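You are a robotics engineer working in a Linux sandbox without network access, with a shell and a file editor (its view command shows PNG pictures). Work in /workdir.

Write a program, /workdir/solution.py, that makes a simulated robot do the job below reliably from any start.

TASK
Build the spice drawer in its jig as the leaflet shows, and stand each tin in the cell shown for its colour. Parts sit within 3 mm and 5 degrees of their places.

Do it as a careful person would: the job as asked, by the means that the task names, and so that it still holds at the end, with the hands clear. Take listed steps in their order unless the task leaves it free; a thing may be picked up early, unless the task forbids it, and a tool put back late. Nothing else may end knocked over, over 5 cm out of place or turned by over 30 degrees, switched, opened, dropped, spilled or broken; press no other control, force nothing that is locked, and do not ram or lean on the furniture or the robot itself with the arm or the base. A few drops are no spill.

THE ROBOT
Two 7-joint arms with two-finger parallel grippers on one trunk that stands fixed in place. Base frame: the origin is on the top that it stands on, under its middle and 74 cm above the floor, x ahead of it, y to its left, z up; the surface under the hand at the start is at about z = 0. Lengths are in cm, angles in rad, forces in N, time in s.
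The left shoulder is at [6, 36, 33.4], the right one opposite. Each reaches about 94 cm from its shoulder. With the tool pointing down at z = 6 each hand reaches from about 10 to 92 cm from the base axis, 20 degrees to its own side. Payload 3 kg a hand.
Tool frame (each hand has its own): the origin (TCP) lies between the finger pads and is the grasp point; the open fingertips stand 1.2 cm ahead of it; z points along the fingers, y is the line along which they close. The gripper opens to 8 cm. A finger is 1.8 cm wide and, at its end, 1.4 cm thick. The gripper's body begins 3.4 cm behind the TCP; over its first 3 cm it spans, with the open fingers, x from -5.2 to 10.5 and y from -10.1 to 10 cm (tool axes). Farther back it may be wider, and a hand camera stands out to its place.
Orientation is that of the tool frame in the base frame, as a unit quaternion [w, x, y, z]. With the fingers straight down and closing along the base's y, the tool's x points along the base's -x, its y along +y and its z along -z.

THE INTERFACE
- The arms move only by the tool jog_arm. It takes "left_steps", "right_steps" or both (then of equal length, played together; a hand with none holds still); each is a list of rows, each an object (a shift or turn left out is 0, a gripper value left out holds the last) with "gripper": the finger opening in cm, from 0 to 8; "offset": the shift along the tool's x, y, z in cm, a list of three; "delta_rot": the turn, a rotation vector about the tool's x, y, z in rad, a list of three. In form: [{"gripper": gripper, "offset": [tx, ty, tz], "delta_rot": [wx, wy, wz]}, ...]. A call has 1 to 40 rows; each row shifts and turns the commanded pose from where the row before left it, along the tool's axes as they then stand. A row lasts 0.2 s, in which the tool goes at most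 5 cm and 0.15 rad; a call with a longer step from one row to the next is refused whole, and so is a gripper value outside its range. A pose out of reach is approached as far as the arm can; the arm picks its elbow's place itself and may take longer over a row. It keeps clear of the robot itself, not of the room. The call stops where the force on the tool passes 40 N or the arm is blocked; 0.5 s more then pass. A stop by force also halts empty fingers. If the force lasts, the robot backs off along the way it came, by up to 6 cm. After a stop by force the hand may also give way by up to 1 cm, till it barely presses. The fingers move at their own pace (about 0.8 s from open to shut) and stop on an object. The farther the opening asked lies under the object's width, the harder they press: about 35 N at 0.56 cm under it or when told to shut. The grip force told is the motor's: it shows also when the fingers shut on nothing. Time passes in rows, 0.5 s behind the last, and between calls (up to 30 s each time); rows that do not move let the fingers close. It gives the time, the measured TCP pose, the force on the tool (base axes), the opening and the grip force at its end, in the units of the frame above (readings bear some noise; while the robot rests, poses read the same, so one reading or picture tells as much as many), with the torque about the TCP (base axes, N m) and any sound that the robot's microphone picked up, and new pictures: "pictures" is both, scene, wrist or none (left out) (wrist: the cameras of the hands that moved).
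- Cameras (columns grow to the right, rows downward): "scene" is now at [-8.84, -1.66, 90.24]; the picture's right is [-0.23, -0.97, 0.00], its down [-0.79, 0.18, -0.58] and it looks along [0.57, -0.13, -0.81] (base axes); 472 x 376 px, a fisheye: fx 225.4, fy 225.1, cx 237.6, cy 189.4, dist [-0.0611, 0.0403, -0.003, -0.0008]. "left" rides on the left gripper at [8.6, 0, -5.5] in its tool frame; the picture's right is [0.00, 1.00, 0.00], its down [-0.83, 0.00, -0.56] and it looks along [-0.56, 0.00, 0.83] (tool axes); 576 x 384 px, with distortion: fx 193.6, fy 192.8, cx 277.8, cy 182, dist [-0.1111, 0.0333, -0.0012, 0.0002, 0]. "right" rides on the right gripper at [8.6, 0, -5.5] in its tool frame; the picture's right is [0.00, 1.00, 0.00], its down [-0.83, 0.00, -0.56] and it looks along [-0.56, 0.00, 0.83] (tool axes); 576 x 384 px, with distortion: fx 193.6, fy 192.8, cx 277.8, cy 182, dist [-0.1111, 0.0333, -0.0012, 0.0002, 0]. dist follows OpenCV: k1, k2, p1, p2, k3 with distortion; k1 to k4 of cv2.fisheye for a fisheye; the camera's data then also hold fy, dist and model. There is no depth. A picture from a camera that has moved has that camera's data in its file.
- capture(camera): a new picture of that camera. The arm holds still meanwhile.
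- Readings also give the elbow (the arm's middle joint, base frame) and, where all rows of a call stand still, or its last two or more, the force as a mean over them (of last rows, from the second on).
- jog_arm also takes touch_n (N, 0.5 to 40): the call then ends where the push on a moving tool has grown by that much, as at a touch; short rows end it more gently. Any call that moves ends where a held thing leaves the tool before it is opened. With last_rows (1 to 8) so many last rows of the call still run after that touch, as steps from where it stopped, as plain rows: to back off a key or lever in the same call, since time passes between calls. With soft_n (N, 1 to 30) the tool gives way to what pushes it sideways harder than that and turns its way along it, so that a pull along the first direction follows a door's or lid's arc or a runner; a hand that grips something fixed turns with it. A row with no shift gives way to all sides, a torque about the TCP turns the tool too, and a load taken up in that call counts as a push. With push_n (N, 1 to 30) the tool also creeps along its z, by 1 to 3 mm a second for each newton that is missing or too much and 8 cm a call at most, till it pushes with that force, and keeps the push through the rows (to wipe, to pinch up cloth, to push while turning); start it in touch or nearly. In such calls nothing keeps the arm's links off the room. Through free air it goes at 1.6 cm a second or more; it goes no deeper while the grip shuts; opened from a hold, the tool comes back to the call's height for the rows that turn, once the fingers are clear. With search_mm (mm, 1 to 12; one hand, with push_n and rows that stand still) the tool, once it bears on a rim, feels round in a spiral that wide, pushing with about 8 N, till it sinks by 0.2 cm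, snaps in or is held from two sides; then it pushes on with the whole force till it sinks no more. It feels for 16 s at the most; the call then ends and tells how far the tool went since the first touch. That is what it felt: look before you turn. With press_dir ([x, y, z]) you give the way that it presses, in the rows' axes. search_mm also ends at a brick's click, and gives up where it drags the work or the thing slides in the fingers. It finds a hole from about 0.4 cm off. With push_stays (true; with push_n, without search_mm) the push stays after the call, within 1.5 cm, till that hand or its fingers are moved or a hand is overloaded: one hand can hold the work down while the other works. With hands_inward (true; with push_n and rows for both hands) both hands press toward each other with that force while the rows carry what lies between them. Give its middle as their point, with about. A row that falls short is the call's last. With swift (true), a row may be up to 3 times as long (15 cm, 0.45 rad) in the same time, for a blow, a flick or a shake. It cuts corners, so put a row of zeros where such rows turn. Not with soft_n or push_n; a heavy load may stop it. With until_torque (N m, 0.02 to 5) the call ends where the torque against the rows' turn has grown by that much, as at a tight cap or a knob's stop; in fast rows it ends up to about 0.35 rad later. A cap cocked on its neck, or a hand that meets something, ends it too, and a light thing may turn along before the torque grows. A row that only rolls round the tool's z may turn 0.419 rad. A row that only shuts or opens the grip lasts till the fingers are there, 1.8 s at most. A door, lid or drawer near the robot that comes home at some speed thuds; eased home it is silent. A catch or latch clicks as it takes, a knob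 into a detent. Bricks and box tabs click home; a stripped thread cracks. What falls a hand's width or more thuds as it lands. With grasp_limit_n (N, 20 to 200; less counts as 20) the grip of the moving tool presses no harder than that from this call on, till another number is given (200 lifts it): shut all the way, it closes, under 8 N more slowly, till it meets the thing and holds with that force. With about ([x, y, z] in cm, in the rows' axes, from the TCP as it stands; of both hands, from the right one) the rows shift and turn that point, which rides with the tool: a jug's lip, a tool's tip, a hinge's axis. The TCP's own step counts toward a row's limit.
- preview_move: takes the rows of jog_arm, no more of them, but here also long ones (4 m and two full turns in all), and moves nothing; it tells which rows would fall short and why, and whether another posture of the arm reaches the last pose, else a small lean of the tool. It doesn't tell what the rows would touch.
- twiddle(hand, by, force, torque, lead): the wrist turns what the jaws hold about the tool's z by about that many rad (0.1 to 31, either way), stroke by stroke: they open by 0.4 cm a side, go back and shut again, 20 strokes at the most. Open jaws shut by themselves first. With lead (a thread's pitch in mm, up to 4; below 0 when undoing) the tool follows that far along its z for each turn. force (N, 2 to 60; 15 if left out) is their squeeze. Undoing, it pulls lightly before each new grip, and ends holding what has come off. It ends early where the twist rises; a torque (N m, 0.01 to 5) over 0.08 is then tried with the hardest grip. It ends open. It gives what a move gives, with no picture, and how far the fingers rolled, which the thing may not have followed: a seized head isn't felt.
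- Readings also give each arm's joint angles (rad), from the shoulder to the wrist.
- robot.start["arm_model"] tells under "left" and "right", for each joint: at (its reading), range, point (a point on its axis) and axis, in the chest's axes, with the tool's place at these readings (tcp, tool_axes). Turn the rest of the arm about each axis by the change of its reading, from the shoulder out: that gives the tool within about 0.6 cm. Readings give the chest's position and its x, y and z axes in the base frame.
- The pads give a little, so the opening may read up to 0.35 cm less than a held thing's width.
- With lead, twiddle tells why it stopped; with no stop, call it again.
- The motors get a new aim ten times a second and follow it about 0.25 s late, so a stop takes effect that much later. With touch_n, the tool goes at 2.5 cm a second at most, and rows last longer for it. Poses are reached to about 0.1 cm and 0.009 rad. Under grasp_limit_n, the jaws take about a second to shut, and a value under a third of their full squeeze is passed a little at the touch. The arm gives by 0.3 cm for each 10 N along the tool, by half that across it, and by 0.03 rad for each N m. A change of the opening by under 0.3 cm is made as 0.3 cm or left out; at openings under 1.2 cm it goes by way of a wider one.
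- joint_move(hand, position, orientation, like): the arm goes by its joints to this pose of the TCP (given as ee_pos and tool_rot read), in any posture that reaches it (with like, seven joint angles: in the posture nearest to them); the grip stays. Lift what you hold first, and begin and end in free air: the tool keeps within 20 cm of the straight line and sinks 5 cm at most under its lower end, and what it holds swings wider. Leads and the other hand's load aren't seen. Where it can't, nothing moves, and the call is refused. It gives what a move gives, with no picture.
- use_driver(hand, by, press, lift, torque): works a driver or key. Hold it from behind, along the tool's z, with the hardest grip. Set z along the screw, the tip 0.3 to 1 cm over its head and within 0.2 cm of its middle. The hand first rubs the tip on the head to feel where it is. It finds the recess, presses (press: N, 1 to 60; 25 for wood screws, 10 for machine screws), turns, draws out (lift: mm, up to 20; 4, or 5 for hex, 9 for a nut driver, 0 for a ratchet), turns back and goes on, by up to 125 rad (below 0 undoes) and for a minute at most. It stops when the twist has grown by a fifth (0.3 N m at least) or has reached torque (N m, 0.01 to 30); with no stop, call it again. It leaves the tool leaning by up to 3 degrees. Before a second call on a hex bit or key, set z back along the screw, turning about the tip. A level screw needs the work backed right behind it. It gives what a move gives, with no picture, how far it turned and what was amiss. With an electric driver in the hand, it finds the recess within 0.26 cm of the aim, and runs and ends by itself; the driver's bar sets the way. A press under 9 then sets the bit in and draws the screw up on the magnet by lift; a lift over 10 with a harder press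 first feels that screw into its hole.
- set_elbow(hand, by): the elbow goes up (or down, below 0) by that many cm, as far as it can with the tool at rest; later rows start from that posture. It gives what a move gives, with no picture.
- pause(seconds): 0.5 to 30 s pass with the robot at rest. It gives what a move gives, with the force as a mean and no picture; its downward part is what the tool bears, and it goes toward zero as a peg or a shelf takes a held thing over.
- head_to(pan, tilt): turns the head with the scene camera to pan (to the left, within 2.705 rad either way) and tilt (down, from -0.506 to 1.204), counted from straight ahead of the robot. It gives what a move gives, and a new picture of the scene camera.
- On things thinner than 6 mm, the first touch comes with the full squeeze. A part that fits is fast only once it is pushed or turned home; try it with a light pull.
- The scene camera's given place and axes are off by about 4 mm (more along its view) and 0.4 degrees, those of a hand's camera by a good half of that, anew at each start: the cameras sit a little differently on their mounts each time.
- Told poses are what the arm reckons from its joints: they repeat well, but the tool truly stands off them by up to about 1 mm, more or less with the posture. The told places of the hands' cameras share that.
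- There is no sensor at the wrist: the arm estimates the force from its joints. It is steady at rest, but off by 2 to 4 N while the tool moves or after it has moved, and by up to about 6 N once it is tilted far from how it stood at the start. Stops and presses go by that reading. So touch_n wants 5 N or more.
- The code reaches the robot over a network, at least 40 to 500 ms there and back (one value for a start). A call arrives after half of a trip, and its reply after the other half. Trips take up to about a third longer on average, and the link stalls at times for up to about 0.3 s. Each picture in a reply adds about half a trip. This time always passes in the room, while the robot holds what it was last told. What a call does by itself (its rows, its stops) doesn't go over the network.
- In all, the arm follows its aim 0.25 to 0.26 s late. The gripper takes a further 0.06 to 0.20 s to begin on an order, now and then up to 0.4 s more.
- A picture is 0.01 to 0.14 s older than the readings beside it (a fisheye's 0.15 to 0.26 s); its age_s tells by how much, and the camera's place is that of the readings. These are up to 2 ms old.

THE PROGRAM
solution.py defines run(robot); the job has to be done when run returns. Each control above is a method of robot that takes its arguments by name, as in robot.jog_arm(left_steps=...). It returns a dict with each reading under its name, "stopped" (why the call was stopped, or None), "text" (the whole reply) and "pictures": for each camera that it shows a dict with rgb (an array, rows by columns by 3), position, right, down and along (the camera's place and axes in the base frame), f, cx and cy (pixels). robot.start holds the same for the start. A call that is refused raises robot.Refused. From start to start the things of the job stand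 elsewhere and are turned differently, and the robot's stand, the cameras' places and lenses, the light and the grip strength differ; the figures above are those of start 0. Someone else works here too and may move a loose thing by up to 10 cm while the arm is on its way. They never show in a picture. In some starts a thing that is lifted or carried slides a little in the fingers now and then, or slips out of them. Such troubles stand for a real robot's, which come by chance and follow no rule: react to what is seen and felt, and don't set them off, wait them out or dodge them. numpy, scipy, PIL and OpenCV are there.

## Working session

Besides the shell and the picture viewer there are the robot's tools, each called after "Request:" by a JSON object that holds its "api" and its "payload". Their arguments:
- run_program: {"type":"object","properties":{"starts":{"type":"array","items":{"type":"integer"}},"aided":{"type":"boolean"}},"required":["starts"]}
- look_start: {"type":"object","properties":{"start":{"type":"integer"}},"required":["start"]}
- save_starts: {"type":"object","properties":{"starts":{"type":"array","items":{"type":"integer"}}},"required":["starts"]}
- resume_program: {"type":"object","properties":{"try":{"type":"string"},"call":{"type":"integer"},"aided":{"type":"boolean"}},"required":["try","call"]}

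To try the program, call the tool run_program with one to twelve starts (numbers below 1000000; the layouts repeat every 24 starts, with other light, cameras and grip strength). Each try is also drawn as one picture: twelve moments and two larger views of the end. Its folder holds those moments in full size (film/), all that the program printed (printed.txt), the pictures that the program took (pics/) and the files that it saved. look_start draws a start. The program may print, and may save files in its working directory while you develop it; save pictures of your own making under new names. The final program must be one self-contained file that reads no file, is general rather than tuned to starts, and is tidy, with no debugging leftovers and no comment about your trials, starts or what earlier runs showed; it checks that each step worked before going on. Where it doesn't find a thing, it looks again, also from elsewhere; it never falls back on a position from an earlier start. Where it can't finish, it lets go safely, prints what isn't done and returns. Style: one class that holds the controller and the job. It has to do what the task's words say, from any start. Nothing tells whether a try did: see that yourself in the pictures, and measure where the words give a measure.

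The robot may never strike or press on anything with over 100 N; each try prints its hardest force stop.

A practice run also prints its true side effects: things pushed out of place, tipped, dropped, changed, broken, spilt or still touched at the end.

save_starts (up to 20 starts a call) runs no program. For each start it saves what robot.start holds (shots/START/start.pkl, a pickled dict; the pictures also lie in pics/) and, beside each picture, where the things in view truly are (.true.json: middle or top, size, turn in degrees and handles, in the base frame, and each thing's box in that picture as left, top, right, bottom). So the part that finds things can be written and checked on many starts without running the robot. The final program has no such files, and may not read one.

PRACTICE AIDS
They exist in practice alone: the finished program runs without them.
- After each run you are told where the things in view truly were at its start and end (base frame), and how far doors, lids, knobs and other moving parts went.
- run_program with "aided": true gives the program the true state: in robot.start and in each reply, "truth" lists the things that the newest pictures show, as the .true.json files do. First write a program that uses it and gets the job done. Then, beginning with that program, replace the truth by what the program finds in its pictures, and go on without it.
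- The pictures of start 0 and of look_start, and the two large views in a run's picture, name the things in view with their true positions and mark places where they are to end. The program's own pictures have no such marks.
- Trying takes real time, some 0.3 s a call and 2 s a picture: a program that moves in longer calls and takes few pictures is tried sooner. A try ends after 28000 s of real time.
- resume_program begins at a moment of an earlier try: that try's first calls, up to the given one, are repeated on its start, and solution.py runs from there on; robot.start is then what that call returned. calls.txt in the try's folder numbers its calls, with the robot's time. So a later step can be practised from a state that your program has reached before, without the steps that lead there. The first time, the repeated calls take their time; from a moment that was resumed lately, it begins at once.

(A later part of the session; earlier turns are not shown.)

```bash
cd /workdir; cat src/f_arms.py src/f_fallen.py; sed -n '/^def likely_poses/,/^def match_board/p' tmp/src_ctx6/f_fallen.py
```

```text
# ---------------------------------------------------------------- arms, and ways for them

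CRUISE = 17.0
MOUNT_ERROR = (0.17, 0.17, 0.17, 0.003, 0.003, 0.003)
ARM_ERROR = (0.05, 0.05, 0.05, 0.0015, 0.0015, 0.0015)
ARM_JITTER = (0.01, 0.01, 0.01, 0.0004, 0.0004, 0.0004)


def make_hand(start, name):
    model, tool = start['arm_model'][name], pose(start[name + '_ee_pos'])
    tool[:3, :3] = Rotation.from_matrix(np.transpose(model['tool_axes'])).as_matrix()
    told = inverse(tool) @ told_pose(start['pictures'][name])
    return Record(name=name, side=1 if name == 'left' else -1, load=None, parked=False, trail=[], told=told,
                  mount=make_frame(told, play=make_play(MOUNT_ERROR)),
                  shoulder=np.add(model['point'][0], start['chest position'])[:2])


def hand_room(opening):
    """The boxes that a hand and its wrist fill, in the tool's frame."""
    half = opening / 2
    body = [(-3.2, 3.2, -10.3, 10.3, -16, -3.4), (-5.4, 10.8, -2.2, 2.2, -11, -4), (-5.5, 5.5, -5.5, 5.5, -28, -11)]
    fingers = mirrored((-0.9, 0.9, half, half + 1.5, -1.2, 1.2), (-1.1, 1.1, half, half + 2.8, -3.4, -1.2))
    return np.reshape(body + fingers, (-1, 3, 2))


def bounds(points):
    return np.c_[points.min(0), points.max(0)]


def surface(blocks, spacing=1.5):
    """Points all over the tops and sides of some boxes."""
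    clouds = []
    for block in blocks:
        points = grid(*[np.linspace(low, high, int((high - low) / spacing) + 2) for low, high in block])
        clouds.append(points[(points == block[:, 1]).any(1) | (points[:, :2] == block[:2, 0]).any(1)])
    return np.concatenate(clouds)


def column(foot, top, radius):
    return np.concatenate([ring(radius, 0, span(3, 0.4)) + centre for centre in np.linspace(foot, top, 12)])


def clearance(cloud, room, T):
    """The gap between the boxes of a room at that pose and a cloud of points or the table."""
    points = carry(inverse(T), cloud).T.copy()
    gaps = [np.sqrt((np.maximum(np.maximum(box[:, :1] - points, points - box[:, 1:]), 0) ** 2).sum(0).min()) for box in room]
    return min(*gaps, T[2, 3] + (room * T[2, :3, None]).min(2).sum(1).min())


def polar(hand, T):
    """A tool pose about the hand's shoulder: radius, bearing, height, yaw off the bearing, pitch, roll."""
    x, y = T[:2, 3] - hand.shoulder
    bearing, middle = np.arctan2(y, x), -hand.side * np.pi / 4
    return np.array([np.hypot(x, y), bearing, T[2, 3], middle + wrap(yaw_of(T) - bearing - middle),
                     np.arctan2(-T[2, 0], -T[2, 2]), np.arcsin(T[2, 1].clip(-1, 1))])


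def from_polar(hand, radius, bearing, z, yaw=0.0, pitch=0.0, roll=0.0):
    x, y = hand.shoulder + radius * np.array([np.cos(bearing), np.sin(bearing)])
    return downward((x, y, z), yaw + bearing, pitch, roll)


def strain(hand, T):
    """How awkward a pose is, by the wrist's place and twist: 0 at ease, about 1 at the arm's limits."""
    wrist, twist = carry(T, (0, 0, -20.7)), abs(polar(hand, T)[3] * hand.side + 0.5)
    own = np.linalg.norm(wrist - (*hand.shoulder, 33.4))
    other, mast = (np.linalg.norm(wrist[:2] - place) for place in (hand.shoulder * (1, -1), 0))
    return twist / 20 + max((35 - own) / 9, (own - 70) / 9, (33 - other) / 13, (17 - mast) / 7, (3 - wrist[0]) / 6,
                            (twist - 1.7) / 1.1, 0)


def sweep(hand, stops):
    """Closely spaced poses through some polar ones."""
    poses = []
    for a, b in zip(stops, stops[1:]):
        count = int(np.ceil(np.linalg.norm((b - a) / (4, 4 / max(a[0], b[0]), 4, 0.13, 0.13, 0.13))))
        poses += [from_polar(hand, *stop) for stop in np.linspace(a, b, count + 1)[1:]]
    return poses


def porch(hand, stop):
    """For a polar pose between the two arms' feet: the one in front of the robot by which it is entered and left."""
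    T = from_polar(hand, *stop)
    x, y, _ = T[:3, 3]
    return polar(hand, shifted(T, (28 - x, np.clip(y, -10, 10) - y, 0))) if x < 20 and abs(y) < 30 else stop


def ways(hand, start, goal, room, cloud, height=CRUISE):
    """Ways up, around the shoulder and down again on which the room stays clear of the cloud."""
    a, b = polar(hand, start), polar(hand, goal)
    for z, radius in product((height, height + 8, 40), (None, 48, 36, 60)):
        over_a, over_b = (np.r_[p[:2], max(p[2], z), p[3:]] for p in (a, b))
        out_a, out_b = (porch(hand, p) for p in (over_a, over_b)) if apart(start, goal)[0] > 6 else (over_a, over_b)
        inner = [np.r_[radius, p[1:4], 0, 0] for p in (out_a, out_b) if radius]
        across = sweep(hand, [over_a, out_a, *inner, out_b, over_b])
        margin = min([1.2] + [clearance(cloud, room, T) - 0.1 for T in across[:1] + across[-1:]])
        if margin > 0 and all(clearance(cloud, room, T) > margin for T in across):
            yield sweep(hand, [a, over_a]) + across + sweep(hand, [over_b, b])[:-1] + [goal]


def rows_through(poses, step=4.5, turn=0.14):
    """The rows of jog_arm that lead from the first pose through the others, each making up for the last's rounding."""
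    rows, reached = [], poses[0]
    for a, b in zip(poses, poses[1:]):
        change = inverse(a) @ b
        shift, spin = change[:3, 3], turn_of(change)
        count = int(max(np.linalg.norm(shift) / step, np.linalg.norm(spin) / turn)) + 1
        for part in np.linspace(0, 1, count + 1)[1:]:
            change = inverse(reached) @ a @ pose(part * shift, part * spin)
            rows.append({'offset': change[:3, 3].round(2).tolist(), 'delta_rot': turn_of(change).round(3).tolist()})
            reached = reached @ pose(*rows[-1].values())
    return rows


def apart(A, B):
    """How far two poses differ: in place, and in turn."""
    return np.linalg.norm(A[:3, 3] - B[:3, 3]), np.linalg.norm(turn_of(inverse(A) @ B))


# ---------------------------------------------------------------- finding a thing that has fallen

CHART_STEP, CHART_HALF = 0.15, 27


def shades(colours):
    """Colours as two ratios and a brightness, scaled to about what tells them apart."""
    r, g, b = np.moveaxis(np.log(colours + 6), -1, 0)
    return np.stack([(r - g) / 0.025, (g - b) / 0.03, (r + g + b) / 1.2], -1)


def make_chart(view, centre):
    """A view as cast on the table: for each ray its shade, the known body that it meets (or -1), and how high up."""
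    eye, steps = eye_of(view), span(CHART_HALF, CHART_STEP)
    middle = eye + (centre - eye) * eye[2] / (eye[2] - centre[2])
    points, size = grid(middle[0] + steps, middle[1] + steps, [0]), (len(steps), len(steps))
    pixels, depths = project(view, points), np.array([meets(body, eye, points) for body in view.screens])
    tops = np.where(in_picture(view, pixels), eye[2] * (1 - depths.min(0).clip(0, 1)), eye[2])
    return Record(eye=eye, corner=points[0, :2], tops=maximum_filter(tops.reshape(size), 3),
                  bodies=np.where(depths.min(0) < 1, depths.argmin(0), -1).reshape(size),
                  shades=shades(sample(cv2.GaussianBlur(view.rgb, (0, 0), 0.7), pixels)).reshape(*size, 3))


def density(known, asked):
    """How common each asked shade is among the known ones."""
    bins = [np.round(s + (40, 40, 0)).astype(int).clip(0, (99, 99, 15)) for s in (known, asked)]
    counts = np.zeros((100, 100, 16))
    np.add.at(counts, tuple(bins[0].T), 1 / len(known))
    return gaussian_filter(counts, 1.0)[tuple(np.moveaxis(bins[1], -1, 0))]


def weigh_charts(charts, own, alike):
    """Note for each ray how much its shade speaks for a thing with these shades rather than for the known scene.

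    Known bodies that look alike, and patches too broad for the thing, don't speak for it."""
    bodies, open_, seen = (np.array([part(c) for c in charts]) for part in
                           (lambda c: c.bodies, lambda c: c.tops < 15, lambda c: c.shades))
    like, odds, fitting = np.isin(bodies, alike), -np.ones(bodies.shape), density(own, seen) + 1e-6
    for caution in (0.5, 2, 3):
        usual = caution * density(seen[open_ & ~like & (gaussian_filter(odds, (0, 2, 2)) < 0.2)], seen)
        odds = (fitting - usual) / (fitting + usual)
        like |= np.isin(bodies, [k for k in np.unique(bodies[open_])
                                 if k >= 0 and np.mean(odds[open_ & (bodies == k)] > 0) > 0.3])
    odds = np.where(maximum_filter(like, (1, 5, 5)), odds.clip(None, 0.05), odds)
    odds -= (gaussian_filter(np.where(open_, odds, -1), (0, 25, 25)) + 0.3).clip(0) * 1.5 * (odds > 0) * odds
    for chart, part in zip(charts, np.float32(odds)):
        chart.odds = part


def lattice(count):
    """Points spread evenly over a square about zero, no two in line."""
    k = np.arange(count) + 0.5
    return np.c_[k / count, k * 0.618 % 1] - 0.5


def board_skin(board):
    """Patches of a board's surface about its middle, in opposite pairs: midpoint, way to either patch, area."""
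    length, count = 2 * board.half, int(board.half) + 10
    (u, v), (s, t) = lattice(2 * count).T, lattice(count).T
    mids = np.r_[np.c_[u * length, 0 * u, v * board.height], np.c_[s * length, t * board.thick, 0 * s]]
    ways = np.repeat([(0, board.thick / 2, 0), (0, 0, board.height / 2)], (2 * count, count), 0)
    return mids, ways, np.repeat([board.height / 2, board.thick], (2 * count, count)) * length / count


def tin_skin():
    parts = []
    for radius, low, high, count in ((TIN_RADIUS, 0, 4.8, 40), (CAP_RADIUS, 4.8, TIN_TOP, 20)):
        u, v = (lattice(count) + 0.5).T
        parts.append((np.outer(low + u * (high - low), (0, 0, 1)), ring(radius, 0, np.pi * v),
                      np.full(count, np.pi * radius * (high - low) / count)))
    u, v = (lattice(24) + 0.5).T
    half = np.where(TIN_RADIUS * np.sqrt(u) < CAP_RADIUS, TIN_TOP, 4.8) / 2
    parts.append((ring(TIN_RADIUS * np.sqrt(u), half, 2 * np.pi * v), np.outer(half, (0, 0, 1)),
                  np.full(24, np.pi * TIN_RADIUS ** 2 / 24)))
    mids, ways, areas = map(np.concatenate, zip(*parts))
    return mids - (0, 0, TIN_TOP / 2), ways, areas


def cover_scores(charts, skin, places, turns):
    """For each pose of a thing how much of the rays that it would cover speaks for it, less what speaks against."""
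    mids, ways, areas = (np.float32(part) for part in skin)
    turns = np.float32(turns.as_matrix().transpose(1, 0, 2))
    mids, ways = turns @ mids.T + np.float32(places.T[..., None]), turns @ ways.T
    areas, scores = areas / np.linalg.norm(skin[1], axis=1).astype(np.float32), 0
    for chart in charts:
        eye = np.float32(chart.eye)[:, None, None]
        facing = ((eye - mids) * ways).sum(0)
        points = mids + np.sign(facing) * ways
        gain = eye[2] / (eye[2] - points[2].clip(None, 12))
        i, j = ((eye[:2] + (points[:2] - eye[:2]) * gain - np.float32(chart.corner)[:, None, None]) / CHART_STEP
                + 0.5).astype(np.int32).clip(0, len(chart.tops) - 1)
        shown = chart.odds[i, j] * (points[2] > chart.tops[i, j] - 0.3)
        scores += (shown * np.abs(facing) * gain ** 3) @ areas / chart.eye[2]
    return scores / len(charts)


def make_solids(frames, centre, step=0.2):
    """A test of whether points lie in one of these bodies or under the table, or too high for a thing at rest."""
    axes = [centre[0] + span(26, step), centre[1] + span(26, step), np.arange(-0.3, 12, step)]
    points = grid(*axes)
    full = (points[:, 2] < 0) | (points[:, 2] > 11.8)
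    for frame in frames:
        local = carry(inverse(world(frame)), points)
        near = np.flatnonzero(within(local, bounds(frame.shape.blocks.transpose(0, 2, 1).reshape(-1, 3))[None]))
        full[near] |= within(local[near], frame.shape.blocks)
    full = full.reshape([len(axis) for axis in axes])
    return lambda p: full[tuple(np.moveaxis(((p - points[0]) / step + 0.5).astype(int).clip(0, np.array(full.shape) - 1), -1, 0))]


def climb(merit, places, turns, size, rounds=((3000, 1.0), (1200, 0.7), (500, 0.4), (200, 0.2), (100, 0.1))):
    """Improve the best of many poses by ever smaller random steps. Gives them, the best first."""
    random = np.random.default_rng(0)
    merits = np.concatenate([merit(places[k:k + 2000], turns[k:k + 2000]) for k in range(0, len(places), 2000)])
    for count, step in rounds:
        best = np.argsort(-merits)[:count * 10]
        cells = np.unique(places[best] // 4, axis=0, return_inverse=True)[1].ravel()
        crowded = np.concatenate([np.flatnonzero(cells == cell)[count // 6:] for cell in np.unique(cells)])
        best = np.delete(best, crowded)[:count]
        places, turns, merits = places[best], turns[best], merits[best]
        for _ in range(round(16 / step ** 0.7)):
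            shift, turn = random.normal(0, step, (2, *places.shape)) * (random.random((2, *places.shape)) < 0.5)
            new_places, new_turns = places + turns.apply(shift * size[0]), turns * Rotation.from_rotvec(turn * size[1])
            new_merits = merit(new_places, new_turns)
            better = new_merits > merits
            places, merits = np.where(better[:, None], new_places, places), np.maximum(merits, new_merits)
            turns = Rotation.from_quat(np.where(better[:, None], new_turns.as_quat(), turns.as_quat()))
    return [pose(places[k], turns[k].as_rotvec()) for k in np.argsort(-merits)]


def middle_of(thing):
    return pose((0, 0, thing.height / 2))


def match_tin(views, tin, T):
    """The pose of a tin whose middle lies about as T, with its cap to the side at which the edges show best."""
    tried = []
    for turn in (0, np.pi):
        middle = make_frame(T @ pose(turn=(turn, 0, 0)), play=make_play((0.3, 0.3, 0.3, 0.15, 0.15, 0)))
        for reach in (4, 2):
            for view in views:
                view.bodies = [facing(view, make_frame(inverse(middle_of(tin)), middle), FALLEN_TIN)]
            fit(views, [middle.play], (reach, reach))
        tried.append((edge_merit(views), world(middle)))
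    return max(tried, key=lambda entry: entry[0])


def match_board(views, board, T):
    """The pose of a board whose middle lies about as T, the way round in which its ends and notches show best."""
    middle, tried = make_frame(T, play=make_play((0, 0.3, 0.3, 0.2, 0.03, 0.03))), []
    whole, ends = (make_frame(inverse(middle_of(board)), middle, shape=s) for s in (board.shape, crosswise(board.shape)))
    for view in views:
        view.bodies = [whole]
    fit(views, [middle.play])
    rebase(middle, (0.2, 0.2, 0.2, 0.05, 0.02, 0.02))
    for view in views:
        view.bodies = [ends]
    for middle.local in [middle.local @ pose(turn=turn) for turn in np.pi * np.eye(4, 3)]:
        shown = search(views, ends, grid(span(2, 0.1), [0], [0], [0], [0], [0]), 1.0, middle)
        tried.append((shown - 2.5 * apart(middle.local, board.lost)[1], middle.local))
    middle.local = max(tried, key=lambda entry: entry[0])[1]
    for view in views:
        view.bodies = [whole]
    fit(views, [middle.play])
    return edge_merit(views), world(middle)


def best_match(views, thing, centre, wooden):
    """The likeliest pose of a lost thing around a place, and how sure it is: sure enough from 1 on."""
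    charts, screens = [make_chart(view, centre) for view in views], views[0].screens
    if thing.shape is TIN:
        own = np.concatenate([shades(thing.colours) * (k, k, 1) + (0, 0, d) for k in (0.85, 1, 1.15) for d in (-1, 0, 1)])
        alike, skin, swing, match = [], tin_skin(), 3.0, match_tin
    else:
        alike = [k for k, body in enumerate(screens) if any(body is wood for wood in wooden)]
        own = np.concatenate([c.shades[~maximum_filter(~np.isin(c.bodies, alike), 3) & (c.tops < 15)] for c in charts])
        skin, swing, match = board_skin(thing), 0.4, match_board
    weigh_charts(charts, own, alike)
    guesses, cover = likely_poses(charts, skin, make_solids(screens, centre), pose(centre, (0, 0, yaw_of(thing.lost))), swing)
    tried = [match(views, thing, T) for T in guesses[:6]]
    jolts = np.random.default_rng(0).normal(0, (0.3, 0.3, 0.3, 0.25, 0.1 * swing, 0.02), (6, 6))
    for jolt in jolts:
        best = max(tried, key=lambda entry: entry[0] + cover(entry[1]))[1]
        tried.append(match(views, thing, best @ pose(jolt[:3], jolt[3:])))
    edges, T = max(tried, key=lambda entry: entry[0] + cover(entry[1]))
    return T @ inverse(middle_of(thing)), edges, cover(T)
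def likely_poses(charts, skin, solid, lost, swing, count=150000):
    """Distinct poses of a thing's middle that suit the charts, sought about the one in which it was lost; and the
    measure by which they are judged."""
    random, half = np.random.default_rng(0), (np.abs(skin[0]) + np.abs(skin[1])).max(0)
    core = np.r_[skin[0] + 0.6 * skin[1], skin[0] - 0.6 * skin[1]][::3]

    def merit(places, turns, weight=0.12):
        clashes = solid(core @ turns.as_matrix().transpose(0, 2, 1) + places[:, None]).mean(1)
        return cover_scores(charts, skin, places, turns) * np.exp(-weight * places[:, 2]) - clashes * skin[2].sum()

    places = np.c_[random.laplace(lost[:2, 3], 4, (count, 2)), random.uniform(0.5, 9, count)]
    angles = random.laplace((yaw_of(lost), 0, 0), (swing, 1.5 / half[0], 1.5), (count, 3))
    steps, found = np.array([0.5 + half / 10, 1 / np.maximum(half[[1, 2, 0]], half[[2, 0, 1]])]), []
    for T in climb(merit, places, Rotation.from_euler('ZYX', angles), steps):
        if all(apart(T, other)[0] > 0.6 or abs(T[:3, 2] @ other[:3, 2]) < 0.97 for other in found):
            found.append(T)
    return found, lambda T: merit(T[None, :3, 3], Rotation.from_matrix(T[None, :3, :3]), 0)[0] / skin[2].sum()


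def match_board(views, board, T):
```

```bash
cd /workdir; sed -n 1,310p src/g_job.py
```

```text
# ---------------------------------------------------------------- the job

SEATED = (0.04, 0.04, 0.02, 0.004, 0.001, 0.002)
RACKED = (0.3, 0.1, 0.03, 0.02, 0, 0.003)
HELD = (0.12, 0.01, 0.1, 0.001, 0.002, 0.001)
WIDE, LOOSE = 5.6, 4.6
LEANS = (0, -0.3, 0.3, -0.55, 0.55, -0.8, 0.8, -1.05)
NUDGES = [(0, 0), (0, 0), (0.08, 0), (-0.08, 0), (0, 0.08), (0, -0.08)]


class Job:
    def __init__(self, robot):
        self.robot, self.now = robot, robot.start
        self.left, self.right = make_hand(robot.start, 'left'), make_hand(robot.start, 'right')
        self.jig = self.fixtures = self.page = self.discs = None
        self.boards = make_boards()
        self.tins = [Record(name=f'tin for cell {k + 1}', cell=cell, frame=None, tried=[], done=False) for k, cell in enumerate(CELLS)]

    # ------------------------------------------------------------ moving

    def tool(self, hand):
        w, *axis = self.now[hand.name + '_tool_rot']
        return pose(self.now[hand.name + '_ee_pos'], Rotation.from_quat([*axis, w]).as_rotvec())

    def width(self, hand):
        return self.now[hand.name + '_width']

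    def jog(self, hand, rows, **options):
        """Play the rows. Tells whether they ran to their end."""
        hand.parked = False
        for first in range(0, len(rows), 40):
            self.now = self.robot.jog_arm(**{hand.name + '_steps': rows[first:first + 40]}, **options)
            if hand.load and self.width(hand) < 0.3:
                thing, hand.load = hand.load, None
                thing.frame, thing.lost = None, self.tool(hand) @ relative(thing.frame)
                raise RuntimeError(f'the {thing.name} has slipped out of the fingers')
            if self.now['stopped']:
                return False
        return True

    def move(self, hand, *poses, step=4.5, **options):
        return self.jog(hand, rows_through([self.tool(hand), *poses], step), **options)

    def slide(self, hand, by, step=2.0, **options):
        return self.move(hand, shifted(self.tool(hand), by), step=step, **options)

    def to_height(self, hand, z, step=2.0, **options):
        return self.slide(hand, (0, 0, z - self.tool(hand)[2, 3]), step, **options)

    def grip(self, hand, opening):
        self.jog(hand, [{'gripper': float(opening)}])
        return self.width(hand)

    def can_follow(self, hand, poses):
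        """Whether the arm reaches the last of these poses and misses those on the way by a trifle at most."""
        poses = [self.tool(hand)] + poses[::-(len(poses) // 41 + 1)][::-1]
        try:
            text = self.robot.preview_move(**{hand.name + '_steps': rows_through(poses, 400, 7)})['text']
        except self.robot.Refused:
            return False
        miss = re.search(r'fall short: row ([\d, ]+).*?short by ([\d.]+) cm', text)
        if miss and float(miss[2]) < 1.2:
            rows = [int(row) for row in miss[1].split(',')]
            return len(rows) < 3 and all(poses[row][2, 3] > 13 for row in rows) and rows[-1] < len(poses) - 2
        return 'fall short' not in text

    def obstacles(self, *spared):
        """Points on all that is known to stand about, but for the spared things and those in hand."""
        clouds = [column((0, 0, 0), (0, 0, 4), 8), column((0, 0, 0), (-4, 0, 40), 4)]
        clouds += [column((6, y, 0), (6, y, 33), 7) for y in (-36, 36)]
        spared = [id(thing) for thing in (*spared, self.left.load, self.right.load)]
        frames = [self.jig, self.fixtures, self.page] + [t.frame for t in self.boards + self.tins if id(t) not in spared]
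        for frame in filter(None, frames):
            clouds.append(carry(world(frame), TIN_SURFACE if frame.shape is TIN else surface(frame.shape.blocks)))
        return np.concatenate(clouds)

    def room(self, hand):
        room = hand_room(self.width(hand))
        if hand.load:
            corners = grid(*bounds(surface(hand.load.frame.shape.blocks, 99)))
            room = np.r_[room, [bounds(carry(relative(hand.load.frame), corners))]]
        return room

    def way_to(self, hand, goal, height=CRUISE, tries=12, then=()):
        """A clear way to the goal that the arm can follow, and from which it can go on to more poses. Or None."""
        clear = ways(hand, self.tool(hand), goal, self.room(hand), self.obstacles(), height)
        return next((way for way in islice(clear, tries) if self.can_follow(hand, [*way, *then])), None)

    def make_room_for(self, hand):
        other = self.right if hand is self.left else self.left
        if self.jig and not other.parked:
            self.park(other)

    def follow(self, hand, way):
        if not way:
            raise RuntimeError(f'the {hand.name} hand finds no way')
        if not self.move(hand, *way):
            raise RuntimeError(f'the {hand.name} arm was stopped on its way')
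        if np.any(np.greater(apart(self.tool(hand), way[-1]), (0.3, 0.02))):
            self.move(hand, way[-1])
        if np.any(np.greater(apart(self.tool(hand), way[-1]), (0.5, 0.04))):
            raise RuntimeError(f'the {hand.name} hand does not get to its goal')

    def travel(self, hand, goal, height=CRUISE):
        self.make_room_for(hand)
        self.follow(hand, self.way_to(hand, goal, height))

    def park(self, hand):
        self.follow(hand, self.way_to(hand, downward((30, 62 * hand.side, 35), 0.5 * hand.side), 33))
        hand.parked = True

    # ------------------------------------------------------------ looking

    def look(self, hand, error=ARM_JITTER):
        picture = self.robot.capture(camera=hand.name)['pictures'][hand.name]
        tool = make_frame(told_pose(picture) @ inverse(hand.told), play=make_play(error),
                          shape=gripper_shape(max(self.width(hand), 0.1)))
        return make_view(picture, make_frame(hand.mount.local, tool, hand.mount.play), tool)

    def look_from(self, hand, goal, height=CRUISE):
        self.travel(hand, goal, height)
        return self.look(hand, ARM_ERROR)

    def look_around(self, point):
        """Views down on a place from four sides, by the hand that gets there more easily."""
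        def goals(hand):
            radius, bearing = polar(hand, pose(point))[:2]
            radius = radius.clip(27, 60)
            return [from_polar(hand, radius + out, bearing + across / radius, 21, -across / 40, -0.45)
                    for out, across in ((-2, -8), (-2, 8), (11, 7), (11, -7))]

        hand = min(self.left, self.right, key=lambda h: sum(strain(h, T) for T in goals(h)) + 0.3 * h.parked
                   + abs(polar(h, pose(point))[0] - 45) / 20)
        self.make_room_for(hand)
        self.grip(hand, 0)
        views = []
        for goal in goals(hand):
            way = self.way_to(hand, goal, 21, 4)
            if way:
                self.follow(hand, way)
                views.append(self.look(hand, ARM_ERROR))
        return views

    def stage(self, views, bodies):
        """Have the views match these bodies; all else that is known to stand about only hides them."""
        things = [t.frame for t in self.boards + self.tins if t is not self.left.load and t is not self.right.load]
        known = [f for f in [self.jig, self.fixtures, self.page] + things if f and not any(f is b for b in bodies)]
        for view in views:
            view.bodies = [facing(view, body) if body.shape is TIN else body for body in bodies]
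            view.screens = known + ([view.tool] if view.tool else [])

    def at_jig(self, x, y, z, yaw=0.0, pitch=0.0):
        return downward((*carry(world(self.jig), (x, y, 0))[:2], z), yaw_of(world(self.jig)) + yaw, pitch)

    def built(self):
        return [self.jig] + [board.frame for board in self.boards if board.done]

    def overview(self, aside=0.0):
        """Views of the whole table: by the head, with both arms out of its way, and by the hands from high up."""
        for hand in (self.right, self.left):
            if not hand.parked:
                self.park(hand)
        picture = self.robot.capture(camera='scene')['pictures']['scene']
        views = [make_view(picture, make_frame(told_pose(picture), play=make_play((0.4, 0.4, 0.5, 0.005, 0.005, 0.005))))]
        for hand, places in ((self.right, [(38, -48), (56, -42), (54, -12), (33, -15)]), (self.left, [(33, 10)])):
            self.grip(hand, 0)
            views += [self.look_from(hand, downward((x - aside / 3, y - aside * hand.side, 33), 0, -0.44), 33)
                      for x, y in places]
            if hand is self.right:
                self.park(hand)
        return views

    def find_jig(self, views):
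        jig = make_frame(pose((30, 5, 0)), play=make_play((1, 1, 0, 0, 0, 0.05)), shape=DRAWER)
        views = [views[0], *views[-2:]]
        self.stage(views, [jig])
        search(views, jig, grid(span(14, 0.6), span(35, 0.6), [0], [0], [0], span(0.18, 0.06)), 1.6)
        search(views[1:], jig, grid(span(2, 0.25), span(2, 0.25), [0], [0], [0], span(0.06, 0.02)))
        fit(views[1:], [jig.play])
        if found_share(jig) < 0.45:
            raise RuntimeError('the jig is not found')
        rebase(jig)
        self.jig, self.fixtures = jig, make_frame(pose(), jig, shape=FIXTURES)
        for board in self.boards:
            self.rack(board, board.racked[0, 3])

    def find_leaflet(self, views):
        foot = make_frame(world(self.jig) @ pose((25, 0, 0)), play=make_play((1, 1, 0, 0, 0, 0.05)))
        self.page = make_frame(pose(turn=(0, PAGE_LEAN, 0)), foot, make_play((0, 0, 0.3, 0, 0.02, 0)), PAGE)
        self.stage(views, [self.page])
        search(views, self.page, grid(span(6, 0.5), span(6, 0.5), [0], [0], [0], span(0.15, 0.025)), 2, foot)
        fit(views, [foot.play, self.page.play], (8, 6, 4, 3, 2))
        if found_share(self.page) < 0.4:
            raise RuntimeError('the leaflet is not found')

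    def read_leaflet(self, views):
        foot = self.page.parent
        close = self.look_from(self.left, downward(carry(world(foot), (-6, -11, 15)), yaw_of(world(foot)), 0.26))
        self.stage(views + [close], [self.page])
        fit(views + [close], [foot.play, self.page.play])
        self.discs = disc_colours(close, self.page)

    def calibrate(self, views):
        """Find how the cameras sit on their mounts from how the drawer looks from several sides."""
        close = []
        for hand, places in ((self.right, [(10, -14, 14, 0.3), (9, -6, 14, 1.57), (12, -8, 20, 0.9, -0.17)]),
                             (self.left, [(10, -14, 14), (9, -2, 14, 0.87), (14, 0, 22, 0, -0.17), (9, 6, 14, -1.57)])):
            self.grip(hand, 8)
            goals = [self.at_jig(*place) for place in places]
            close += [self.look_from(hand, goal) for goal in goals if strain(hand, goal) < 0.9]
        wrists = views[1:] + close
        self.stage(views + close, [self.jig])
        for view in close:
            rebase(self.jig)
            supposed = self.jig.local
            search([view], self.jig, grid(span(0.7, 0.1), span(0.7, 0.1), span(0.4, 0.1), [0], [0], [0]), 1.0)
            view.tool.play.off[:3] = (supposed - self.jig.local)[:3, 3] @ view.tool.local[:3, :3]
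            self.jig.local = supposed
        mounts = [self.left.mount, self.right.mount]
        fit(wrists, [frame.play for frame in [self.jig] + mounts + [view.tool for view in wrists]], (4, 3, 3, 2))
        if found_share(self.jig) < 0.5:
            raise RuntimeError('the drawer does not look as it should')
        fit(views[:1], [views[0].camera.play])
        rebase(self.jig, (0.15, 0.15, 0.07, 0.002, 0.002, 0.004))
        for hand in (self.left, self.right):
            hand.mount = make_frame(relative(hand.mount), play=make_play((0.08, 0.04, 0.04, 0.0015, 0.0015, 0.0015)))

    def find_tins(self, views):
        """Find the tins that aren't in their cells yet, and tell by their colours which is which."""
        wanted = [k for k, tin in enumerate(self.tins) if not tin.done]
        for k in wanted:
            self.tins[k].frame = None
        self.stage(views, [])
        feet, scores = tin_map(views, np.arange(-6, 76, 0.4), np.arange(-68, 40, 0.4))
        for frame, taken in ((self.jig, [(-4, 22, -19, 19, -1, 1), (-8, 23, 19, 46, -1, 1)]),
                             (self.page.parent, [(-1, 18, -22, 22, -1, 1)]),
                             (make_frame(pose()), [(-9, 8, -7, 7, -1, 1)] + mirrored((-9, 13, 27, 45, -1, 1)))):
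            scores[within(carry(inverse(world(frame)), feet), np.reshape(taken, (-1, 3, 2)))] = 0
        guesses = peaks(feet, scores, len(wanted) + 2)
        frames = [make_frame(pose(foot), play=make_play((0.5, 0.5, 0, 0, 0, 0)), shape=TIN) for foot, _ in guesses]
        self.stage(views[1:], frames)
        fit(views[1:], [frame.play for frame in frames])
        merits = [score + found_share(*[v.bodies[k] for v in views[1:]]) / 2 for k, (_, score) in enumerate(guesses)]
        frames = [frames[k] for k in np.argsort(merits)[::-1][:len(wanted)] if merits[k] > 0.55]
        if len(frames) < len(wanted):
            raise RuntimeError('not all tins are found')
        self.stage(views, frames)
        seen = tints([[tin_colour(view, frame) for frame in frames] for view in views])
        shown = tints([self.discs[wanted]])
        for k, choice in zip(wanted, linear_sum_assignment(((shown[:, None] - seen) ** 2).sum(-1))[1]):
            self.tins[k].frame = frames[choice]

    def survey(self):
        views = self.overview()
        self.find_jig(views)
        self.find_leaflet(views)
        self.calibrate(views)
        self.read_leaflet(views)
        self.find_tins(views)

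    # ------------------------------------------------------------ boards

    def rack(self, board, x):
        """Suppose the board to stand upright in its lane, that far along."""
        board.frame = make_frame(pose((x, *board.racked[1:3, 3])), self.jig, make_play(RACKED), board.shape)

    def grip_pose(self, board, along, pitch=0.0):
        T = world(board.frame)
        return downward(carry(T, (along, 0, board.height - 0.6)), yaw_of(T), pitch)

    def sight_racked(self, board, along, pitch=0.0):
        """Hover over a board in the rack and see where it stands. Gives the pose to grip it in."""
        hand = self.left
        self.grip(hand, board.thick + 1.4)
        self.travel(hand, shifted(self.grip_pose(board, along, pitch), (0, 0, 4.5)), 14)
        view, x = self.look(hand), relative(board.frame)[0, 3]
        for reach in (1.5, 10):
            self.rack(board, x)
            self.stage([view], [board.frame])
            search([view], board.frame, grid([0], span(0.25, 0.05), [0], [0], [0], [0]), 1.0)
            view.bodies = [make_frame(pose(), board.frame, shape=crosswise(board.shape))]
            search([view], view.bodies[0], grid(span(reach, 0.05), [0], [0], [0], [0], [0]), 1.0, board.frame, reach / 3)
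            view.bodies = [board.frame]
            fit([view], [board.frame.play])
            if found_share(board.frame) > 0.45:
                return self.grip_pose(board, along, pitch)
        raise RuntimeError(f'the {board.name} is not in its lane')

    def clasp(self, board, grip):
        hand = self.left
        self.move(hand, shifted(grip, (0, 0, 2.3)))
        if not self.move(hand, grip, step=0.5, touch_n=10):
            raise RuntimeError(f'the fingers met something at the {board.name}')
        if abs(self.grip(hand, 0) - board.thick) > 0.25:
            raise RuntimeError(f'the {board.name} is not between the fingers')

    def draw_out(self, board):
        """Slide a board that stands too near the shoulder along its lane till the upright hand reaches it."""
        hand, along = self.left, min(board.half - 1.4, 6.5)
        lane = world(board.frame)[:3, 0]
        start = carry(world(board.frame), (board.grip, 0, 0))
        by = next(d for d in np.arange(0, 20, 0.5) if np.linalg.norm((start + d * lane)[:2] - hand.shoulder) > 31)
        if by < 0.6:
            return
        radius = polar(hand, self.grip_pose(board, along))[0]
        self.clasp(board, self.sight_racked(board, along, -0.05 * max(32 - radius, 0)))
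        before = self.tool(hand)[:3, 3]
        self.slide(hand, by * lane + (0, 0, 0.1), 0.5, touch_n=15)
```

```bash
cd /workdir; sed -n 311,610p src/g_job.py; cat src/e_leaflet.py
```

```text
        self.grip(hand, board.thick + 1.4)
        board.frame.local = board.frame.local @ pose(((self.tool(hand)[:3, 3] - before) @ lane, 0, 0))
        self.slide(hand, (0, 0, 4))

    def take_board(self, board):
        hand = self.left
        self.draw_out(board)
        self.clasp(board, self.sight_racked(board, board.grip))
        board.lane, board.taken = board.frame, self.tool(hand)
        x, _, z = carry(inverse(board.taken), world(board.frame)[:3, 3])
        board.marks = top_marks(board, self.hold(hand, board, pose((x, 0, z), (0, np.pi, 0))))
        self.to_height(hand, 12, 1.5)

    def hold(self, hand, thing, local):
        """Note a thing as held about there in the hand, and measure how it sits. Gives the view of it."""
        thing.frame, hand.load = make_frame(local, play=make_play(HELD), shape=thing.frame.shape), thing
        view = self.look(hand)
        self.sight_held(hand, [view], [])
        return view

    def sight_held(self, hand, views, built):
        """Measure the thing in the hand and what is built in the same pictures."""
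        held = hand.load.frame
        self.stage(views, built)
        for view in views:
            view.bodies.append(make_frame(held.local, view.tool, held.play, held.shape))
        fit(views, [frame.play for frame in [held, hand.mount] + built + [view.tool for view in views]], (5, 4, 3, 2))
        return found_share(*[view.bodies[-1] for view in views])

    def sits_level(self, board, view):
        """Whether the board is still level in the fingers. Notes how far it has slid down in them."""
        along, down, tilt = slip_of(board.marks, view)
        if abs(down - board.marks.slid) > 0.15:
            board.frame.local = shifted(board.frame.local, (0, 0, down - board.marks.slid))
            board.marks.slid = down
        return abs(along) < 0.22 and -0.25 < down < 0.65 and abs(tilt) < (0.035 if board.half > 10 else 0.135)

    def hosts(self, board):
        """The boards in the drawer that this one crosses."""
        return [host for host in self.boards if host.done and abs(host.seated[:3, 0] @ board.seated[:3, 0]) < 0.5]

    def slot_pose(self, board):
        """Where a board has to stand to meet the slots of those that it crosses."""
        nominal, crossings = world(self.jig) @ board.seated, []
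        for host in self.hosts(board):
            point = np.array([carry(inverse(board.seated), host.seated[:3, 3])[0], 0, 3])
            moved = inverse(nominal) @ world(host.frame) @ inverse(host.seated) @ board.seated
            crossings.append((point[0], *(carry(moved, point) - point)[:2]))
        if not crossings:
            return nominal
        along, dx, dy = np.transpose(crossings)
        yaw, y = np.polyfit(along, dy, 1)
        return nominal @ pose((dx.mean(), y, 0), (0, 0, yaw))

    def over_slot(self, board, foot, nudge=(0, 0)):
        """The tool pose that holds the board's foot at that height, in line with its slots."""
        return self.slot_pose(board) @ pose((*nudge, foot - FLOOR)) @ inverse(relative(board.frame))

    def line_up(self, board, foot, nudge, views):
        """Bring the board's foot to that height, in line with its slots. Gives the shift that is still missing, or
        None where the board has moved in the fingers."""
        hand, ends = self.left, grid((-board.half, board.half), [0], [0])
        for tries in range(4):
            views = views + [self.look(hand)]
            if not self.sits_level(board, views[-1]):
                return None
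            self.sight_held(hand, views, self.built())
            tool, goal = world(views[-1].tool), self.over_slot(board, foot, nudge)
            miss = carry(goal @ relative(board.frame), ends) - carry(tool @ relative(board.frame), ends)
            if tries == 3 or np.all(np.abs(miss) < (0.08, 0.08, 0.25)):
                return miss.mean(0)
            above = shifted(goal, (0, 0, 0.7))
            self.jog(hand, rows_through([tool, above], 0.7) + rows_through([above, goal], 0.18))

    def enter(self, board, entry, nudge, views):
        """Line the board up over its slots and start it in them. Tells whether it went in level."""
        hand, held = self.left, relative(board.frame)
        miss = self.line_up(board, entry + 0.35, nudge, views)
        if miss is None:
            return False
        hover = shifted(self.tool(hand), miss * (0.6, 0.6, 1)) @ held
        way = [hover @ pose((x, 0, z), (0, pitch, 0)) @ inverse(held) for x, z, pitch in board.way_in]
        return self.move(hand, *way, step=0.13, touch_n=15) and self.sits_level(board, self.look(hand))

    def insert(self, board, nudge):
        """Lower the board through its slots as far as it goes freely. Tells whether it has entered them all."""
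        hand, views = self.left, []
        hover = self.over_slot(board, board.entries[0][0] + 1.2, (board.entries[0][1], 0))
        if board.half > 12:
            self.travel(hand, hover @ pose((7, 0, 0)), 15)
            views = [self.look(hand)]
            self.move(hand, hover)
        else:
            self.travel(hand, hover, 15)
        for k, (entry, shift) in enumerate(board.entries):
            if k and not self.to_height(hand, self.over_slot(board, entry + 0.35)[2, 3], 0.2, touch_n=12):
                return False
            if not self.enter(board, entry, np.add(nudge, (shift, 0)), views):
                return False
        self.to_height(hand, self.over_slot(board, FLOOR + board.drop)[2, 3], 0.2, touch_n=12)
        return True

    def put_back(self, board):
        """Stand the held board in its lane again, which levels it."""
        hand = self.left
        self.to_height(hand, 17, 0.4)
        self.travel(hand, shifted(board.taken, (0, 0, 6.5)))
        self.slide(hand, (0, 0, -6.7), 0.25, touch_n=12)
        self.let_go(board, board.lane)

    def let_go(self, board, frame):
        self.left.load, board.frame = None, frame
        self.grip(self.left, board.thick + 1.2)
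        self.to_height(self.left, 11)

    def press_home(self, board):
        """Press on a board with shut fingers, and feel whether its top is down where it belongs."""
        hand = self.left
        top = self.grip_pose(board, board.grip) @ pose((0, 0, -1.8))
        self.grip(hand, 0)
        if apart(self.tool(hand), top)[0] > 6 or apart(self.tool(hand), top)[1] > 0.1:
            self.travel(hand, shifted(top, (0, 0, 5)), 12)
        self.move(hand, shifted(top, (0, 0, 3)), step=1, touch_n=12)
        for force in (12, 28):
            self.to_height(hand, top[2, 3] - force / 20, 0.25, touch_n=force)
            seated = self.tool(hand)[2, 3] < top[2, 3] + 0.25
            if seated:
                break
        self.to_height(hand, 11)
        if not seated:
            raise RuntimeError(f'the {board.name} does not sit in its place')

    def mount_board(self, board):
        for nudge in NUDGES:
            self.take_board(board)
            if self.insert(board, nudge):
                self.let_go(board, make_frame(board.seated, self.jig, make_play(SEATED), board.shape))
                self.press_home(board)
                board.done = True
                return
            self.put_back(board)
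            for host in self.hosts(board):
                self.press_home(host)
        raise RuntimeError(f'the {board.name} does not go into its slots')

    # ------------------------------------------------------------ tins

    def tin_grips(self, hand, tin, foot, pitch, most=1.15):
        """The poses with that lean in which the hand has room for a tin that stands there, the easiest first."""
        opening, gap = (LOOSE, 0.1) if foot[2] > FLOOR / 2 else (WIDE, 0.5)
        cloud, room = self.obstacles(tin), hand_room(opening)
        cap = np.add(foot, (0, 0, 5.4 + 1.2 * np.cos(pitch) + 0.9 * np.sin(abs(pitch))))
        grips = sorted((downward(cap, yaw, pitch) for yaw in np.arange(36) * np.pi / 18), key=lambda T: strain(hand, T))
        return (grip for grip in grips if strain(hand, grip) < most
                and all(clearance(cloud, room, shifted(grip, (0, 0, up))) > gap for up in (0, 2, 5, 10)))

    def go_to_tin(self, tin):
        """Bring a hand over the tin, if possible so that the same grip will do in the cell. Gives hand and grip."""
        for direct, most in ((True, 0.35), (True, 0.6), (False, 0.6), (False, 1.15)):
            for pitch, hand in product(LEANS, sorted((self.right, self.left), key=lambda h: h.parked)):
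                if direct and next(self.tin_grips(hand, tin, self.cell_of(tin), pitch, most), None) is None:
                    continue
                for grip in islice(self.tin_grips(hand, tin, world(tin.frame)[:3, 3], pitch, most), 6):
                    if all(name != hand.name or max(apart(grip, T)) > 0.1 for name, T in tin.tried):
                        tin.tried.append((hand.name, grip))
                        self.make_room_for(hand)
                        way = self.way_to(hand, shifted(grip, (0, 0, 5)), tries=2, then=[grip])
                        if way:
                            self.grip(hand, WIDE)
                            self.follow(hand, way)
                            return hand, grip
        tin.tried.clear()
        return None

    def free_spots(self, tin):
        """Places on the table beside the jig from which an upright hand can take the tin on to its cell."""
        spots = carry(world(self.jig), grid(np.arange(-6, 22, 2), np.arange(-50, -24, 2), [0]))
        gaps = cKDTree(self.obstacles()[:, :2]).query(spots[:, :2])[0]
        hands = [h for h in (self.right, self.left) if strain(h, from_polar(h, *polar(h, pose(self.cell_of(tin)))[:2], 7, 0, 0)) < 0.7]
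        return [spots[k] for k in np.argsort(-gaps) if gaps[k] > 4.5 and
                any(35 < np.linalg.norm(spots[k, :2] - hand.shoulder) < 72 for hand in hands)][:12]

    def cell_of(self, tin):
        return carry(world(self.jig), (*tin.cell, FLOOR))

    def sight_tin(self, hand, tin, reach=1.6, built=()):
        """Look for the tin about where it is thought to stand. Tells whether it is there."""
        view, (x, y, z) = self.look(hand), world(tin.frame)[:3, 3]
        tin.frame = None
        self.stage([view], [])
        feet = grid(x + span(reach, 0.1), y + span(reach, 0.1), [z])
        scores = np.nan_to_num(tin_scores(view, feet))
        tin.frame = make_frame(pose(feet[scores.argmax()]), play=make_play((0.3, 0.3, 0.05, 0, 0, 0)), shape=TIN)
        self.stage([view], [tin.frame, *built])
        fit([view], [frame.play for frame in (tin.frame, *built)], (3, 2))
        tin.score = scores.max()
        return scores.max() > 0.3 and found_share(view.bodies[0]) > 0.4

    def take_tin(self, hand, tin, grip):
        expected = world(tin.frame)
        if not self.sight_tin(hand, tin):
            tin.frame, tin.lost = None, expected
            raise RuntimeError(f'the {tin.name} is not where it stood')
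        foot = world(tin.frame)[:3, 3]
        grip = shifted(grip, (foot - expected[:3, 3]) * (1, 1, 0))
        self.move(hand, shifted(grip, (0, 0, 2.3)))
        if not self.move(hand, grip, step=0.5, touch_n=10):
            raise RuntimeError(f'the fingers met something at the {tin.name}')
        if abs(self.grip(hand, 0) - 2 * CAP_RADIUS) > 0.35:
            raise RuntimeError(f'the {tin.name} is not between the fingers')
        local = inverse(self.tool(hand)) @ pose(foot, (0, 0, yaw_of(self.tool(hand))))
        local[1, 3] = 0
        tin.frame, hand.load = make_frame(local, shape=TIN), tin

    def carry_tin(self, hand, tin, spots):
        """Carry the held tin over the first of these spots at which this grip will do. Gives that spot."""
        pitch = polar(hand, self.tool(hand))[4]
        for spot in spots:
            for grip in islice(self.tin_grips(hand, tin, spot, pitch, 0.9), 3):
                way = self.way_to(hand, shifted(grip, (0, 0, 6.5)), 16.5, 6, [grip])
                if way:
                    self.follow(hand, way)
                    return spot
        raise RuntimeError(f'the {tin.name} cannot be carried anywhere')

    def stand_tin(self, hand, tin, spot):
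        """Stand the held tin on the spot beneath it: its cell, or one on the table."""
        level = self.tool(hand)
        if spot[2] > FLOOR / 2:
            view = self.look(hand)
            self.stage([view], self.built())
            view.screens.append(make_frame(tin.frame.local, view.tool, shape=TIN))
            fit([view], [frame.play for frame in self.built()])
            spot = self.cell_of(tin)
        goal = shifted(level, spot - (level @ tin.frame.local)[:3, 3])
        self.move(hand, shifted(goal, (0, 0, 6)), step=0.25)
        if self.move(hand, shifted(goal, (0, 0, 1.2)), step=0.5, touch_n=10):
            self.move(hand, shifted(goal, (0, 0, -0.7)), step=0.2, touch_n=7)
        if self.tool(hand)[2, 3] > goal[2, 3] + 1.5:
            raise RuntimeError(f'the {tin.name} does not come down on its place')
        hand.load, tin.frame = None, make_frame(pose(spot), shape=TIN)
        tin.tried.clear()
        self.grip(hand, LOOSE)
        self.slide(hand, (0, 0, 5), 1.5)

    def centre_tin(self, hand, tin):
        """See that the tin under the hand stands in the middle of its cell, and shift it there if not."""
        for _ in range(4):
            if not self.sight_tin(hand, tin, 0.5, self.built()):
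                tin.frame, tin.lost = None, pose(self.cell_of(tin))
                raise RuntimeError(f'the {tin.name} does not stand in its cell')
            miss = (self.cell_of(tin) - world(tin.frame)[:3, 3]) * (1, 1, 0)
            if np.linalg.norm(miss) < 0.2:
                return
            over = shifted(self.tool(hand), (world(tin.frame)[:3, 3] - self.tool(hand)[:3, 3]) * (1, 1, 0))
            self.move(hand, shifted(over, (0, 0, -2.5)), shifted(over, (0, 0, -5)), step=0.7)
            self.grip(hand, 0)
            self.move(hand, *[shifted(self.tool(hand), miss * part + (0, 0, up)) for part, up in
                              ((0, 0.4), (1, 0.6), (1, 0))], step=0.2, touch_n=10)
            self.grip(hand, LOOSE)
            self.slide(hand, (0, 0, 5), 1.5)

    def move_tin(self, tin, aside=False):
        """Bring the tin one step on: into its cell or, if that can't be or isn't wanted yet, to a free spot."""
        found = self.go_to_tin(tin)
        if not found:
            others = [t for t in self.tins if t is not tin and t.frame and not t.done]
            near = min(others, key=lambda t: apart(world(t.frame), world(tin.frame))[0], default=None)
            if aside or not near or apart(world(near.frame), world(tin.frame))[0] > 14:
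                raise RuntimeError(f'no hand can take the {tin.name}')
            return self.move_tin(near, aside=True)
        hand, grip = found
        spots = [self.cell_of(tin)][aside:] + self.free_spots(tin)
        self.take_tin(hand, tin, grip)
        spot = self.carry_tin(hand, tin, spots)
        self.stand_tin(hand, tin, spot)
        if spot[2] > FLOOR / 2:
            self.centre_tin(hand, tin)
            tin.done = True

    # ------------------------------------------------------------ the whole

    def run(self):
        self.survey()
        for board in self.boards:
            self.mount_board(board)
        for tin in self.tins:
            while not tin.done:
                self.move_tin(tin)


def run(robot):
    Job(robot).run()


# ---------------------------------------------------------------- the leaflet
# It leans back behind the jig. Its last panel shows the drawer from above, a coloured disc in each cell.

PAGE = make_shape([(0, 0.2, -21.1, 21.1, 0.35, 30.9)], spacing=0.5)
PAGE_LEAN = 0.52
PANEL = np.array([0, -10.1, 5.2])
CELLS = [(x, y) for x in (14.3, 8.3) for y in (12, 6, 0, -6, -12)]


def disc_colours(view, page):
    """The colour that the panel shows in each cell, sampled where the grid of discs is most colourful."""
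    discs = PANEL + [(0, 0.273 * y, 0.28 * (x - 8.4)) for x, y in CELLS]
    spots = grid([0], span(0.9, 0.06), span(1.1, 0.06))[:, None, None] + discs[:, None] + ring(0.3, 0, range(6))[:, ::-1]
    colours = sample(view.rgb, project(view, carry(world(page), spots))).mean(2)
    logs = np.log(colours + 12)
    return colours[(logs - logs.mean(2, keepdims=True)).var(1).sum(1).argmax()]


def tints(colours):
    """From the colours of some things in some views (nan if unseen): their tints, free of each view's cast."""
    logs = np.log(np.array(colours, float) + 12)
    casts = np.zeros((len(logs), 1, 3))
    for _ in range(10):
        own = np.nanmean(logs - casts, 0)
        casts = np.nanmean(logs - own, 1, keepdims=True)
    own -= own.mean(0)
    light = own.mean(1, keepdims=True)
    return np.c_[(own - light) / (np.std(own - light) + 0.01), 0.5 * light / (np.std(light) + 0.1)]
```

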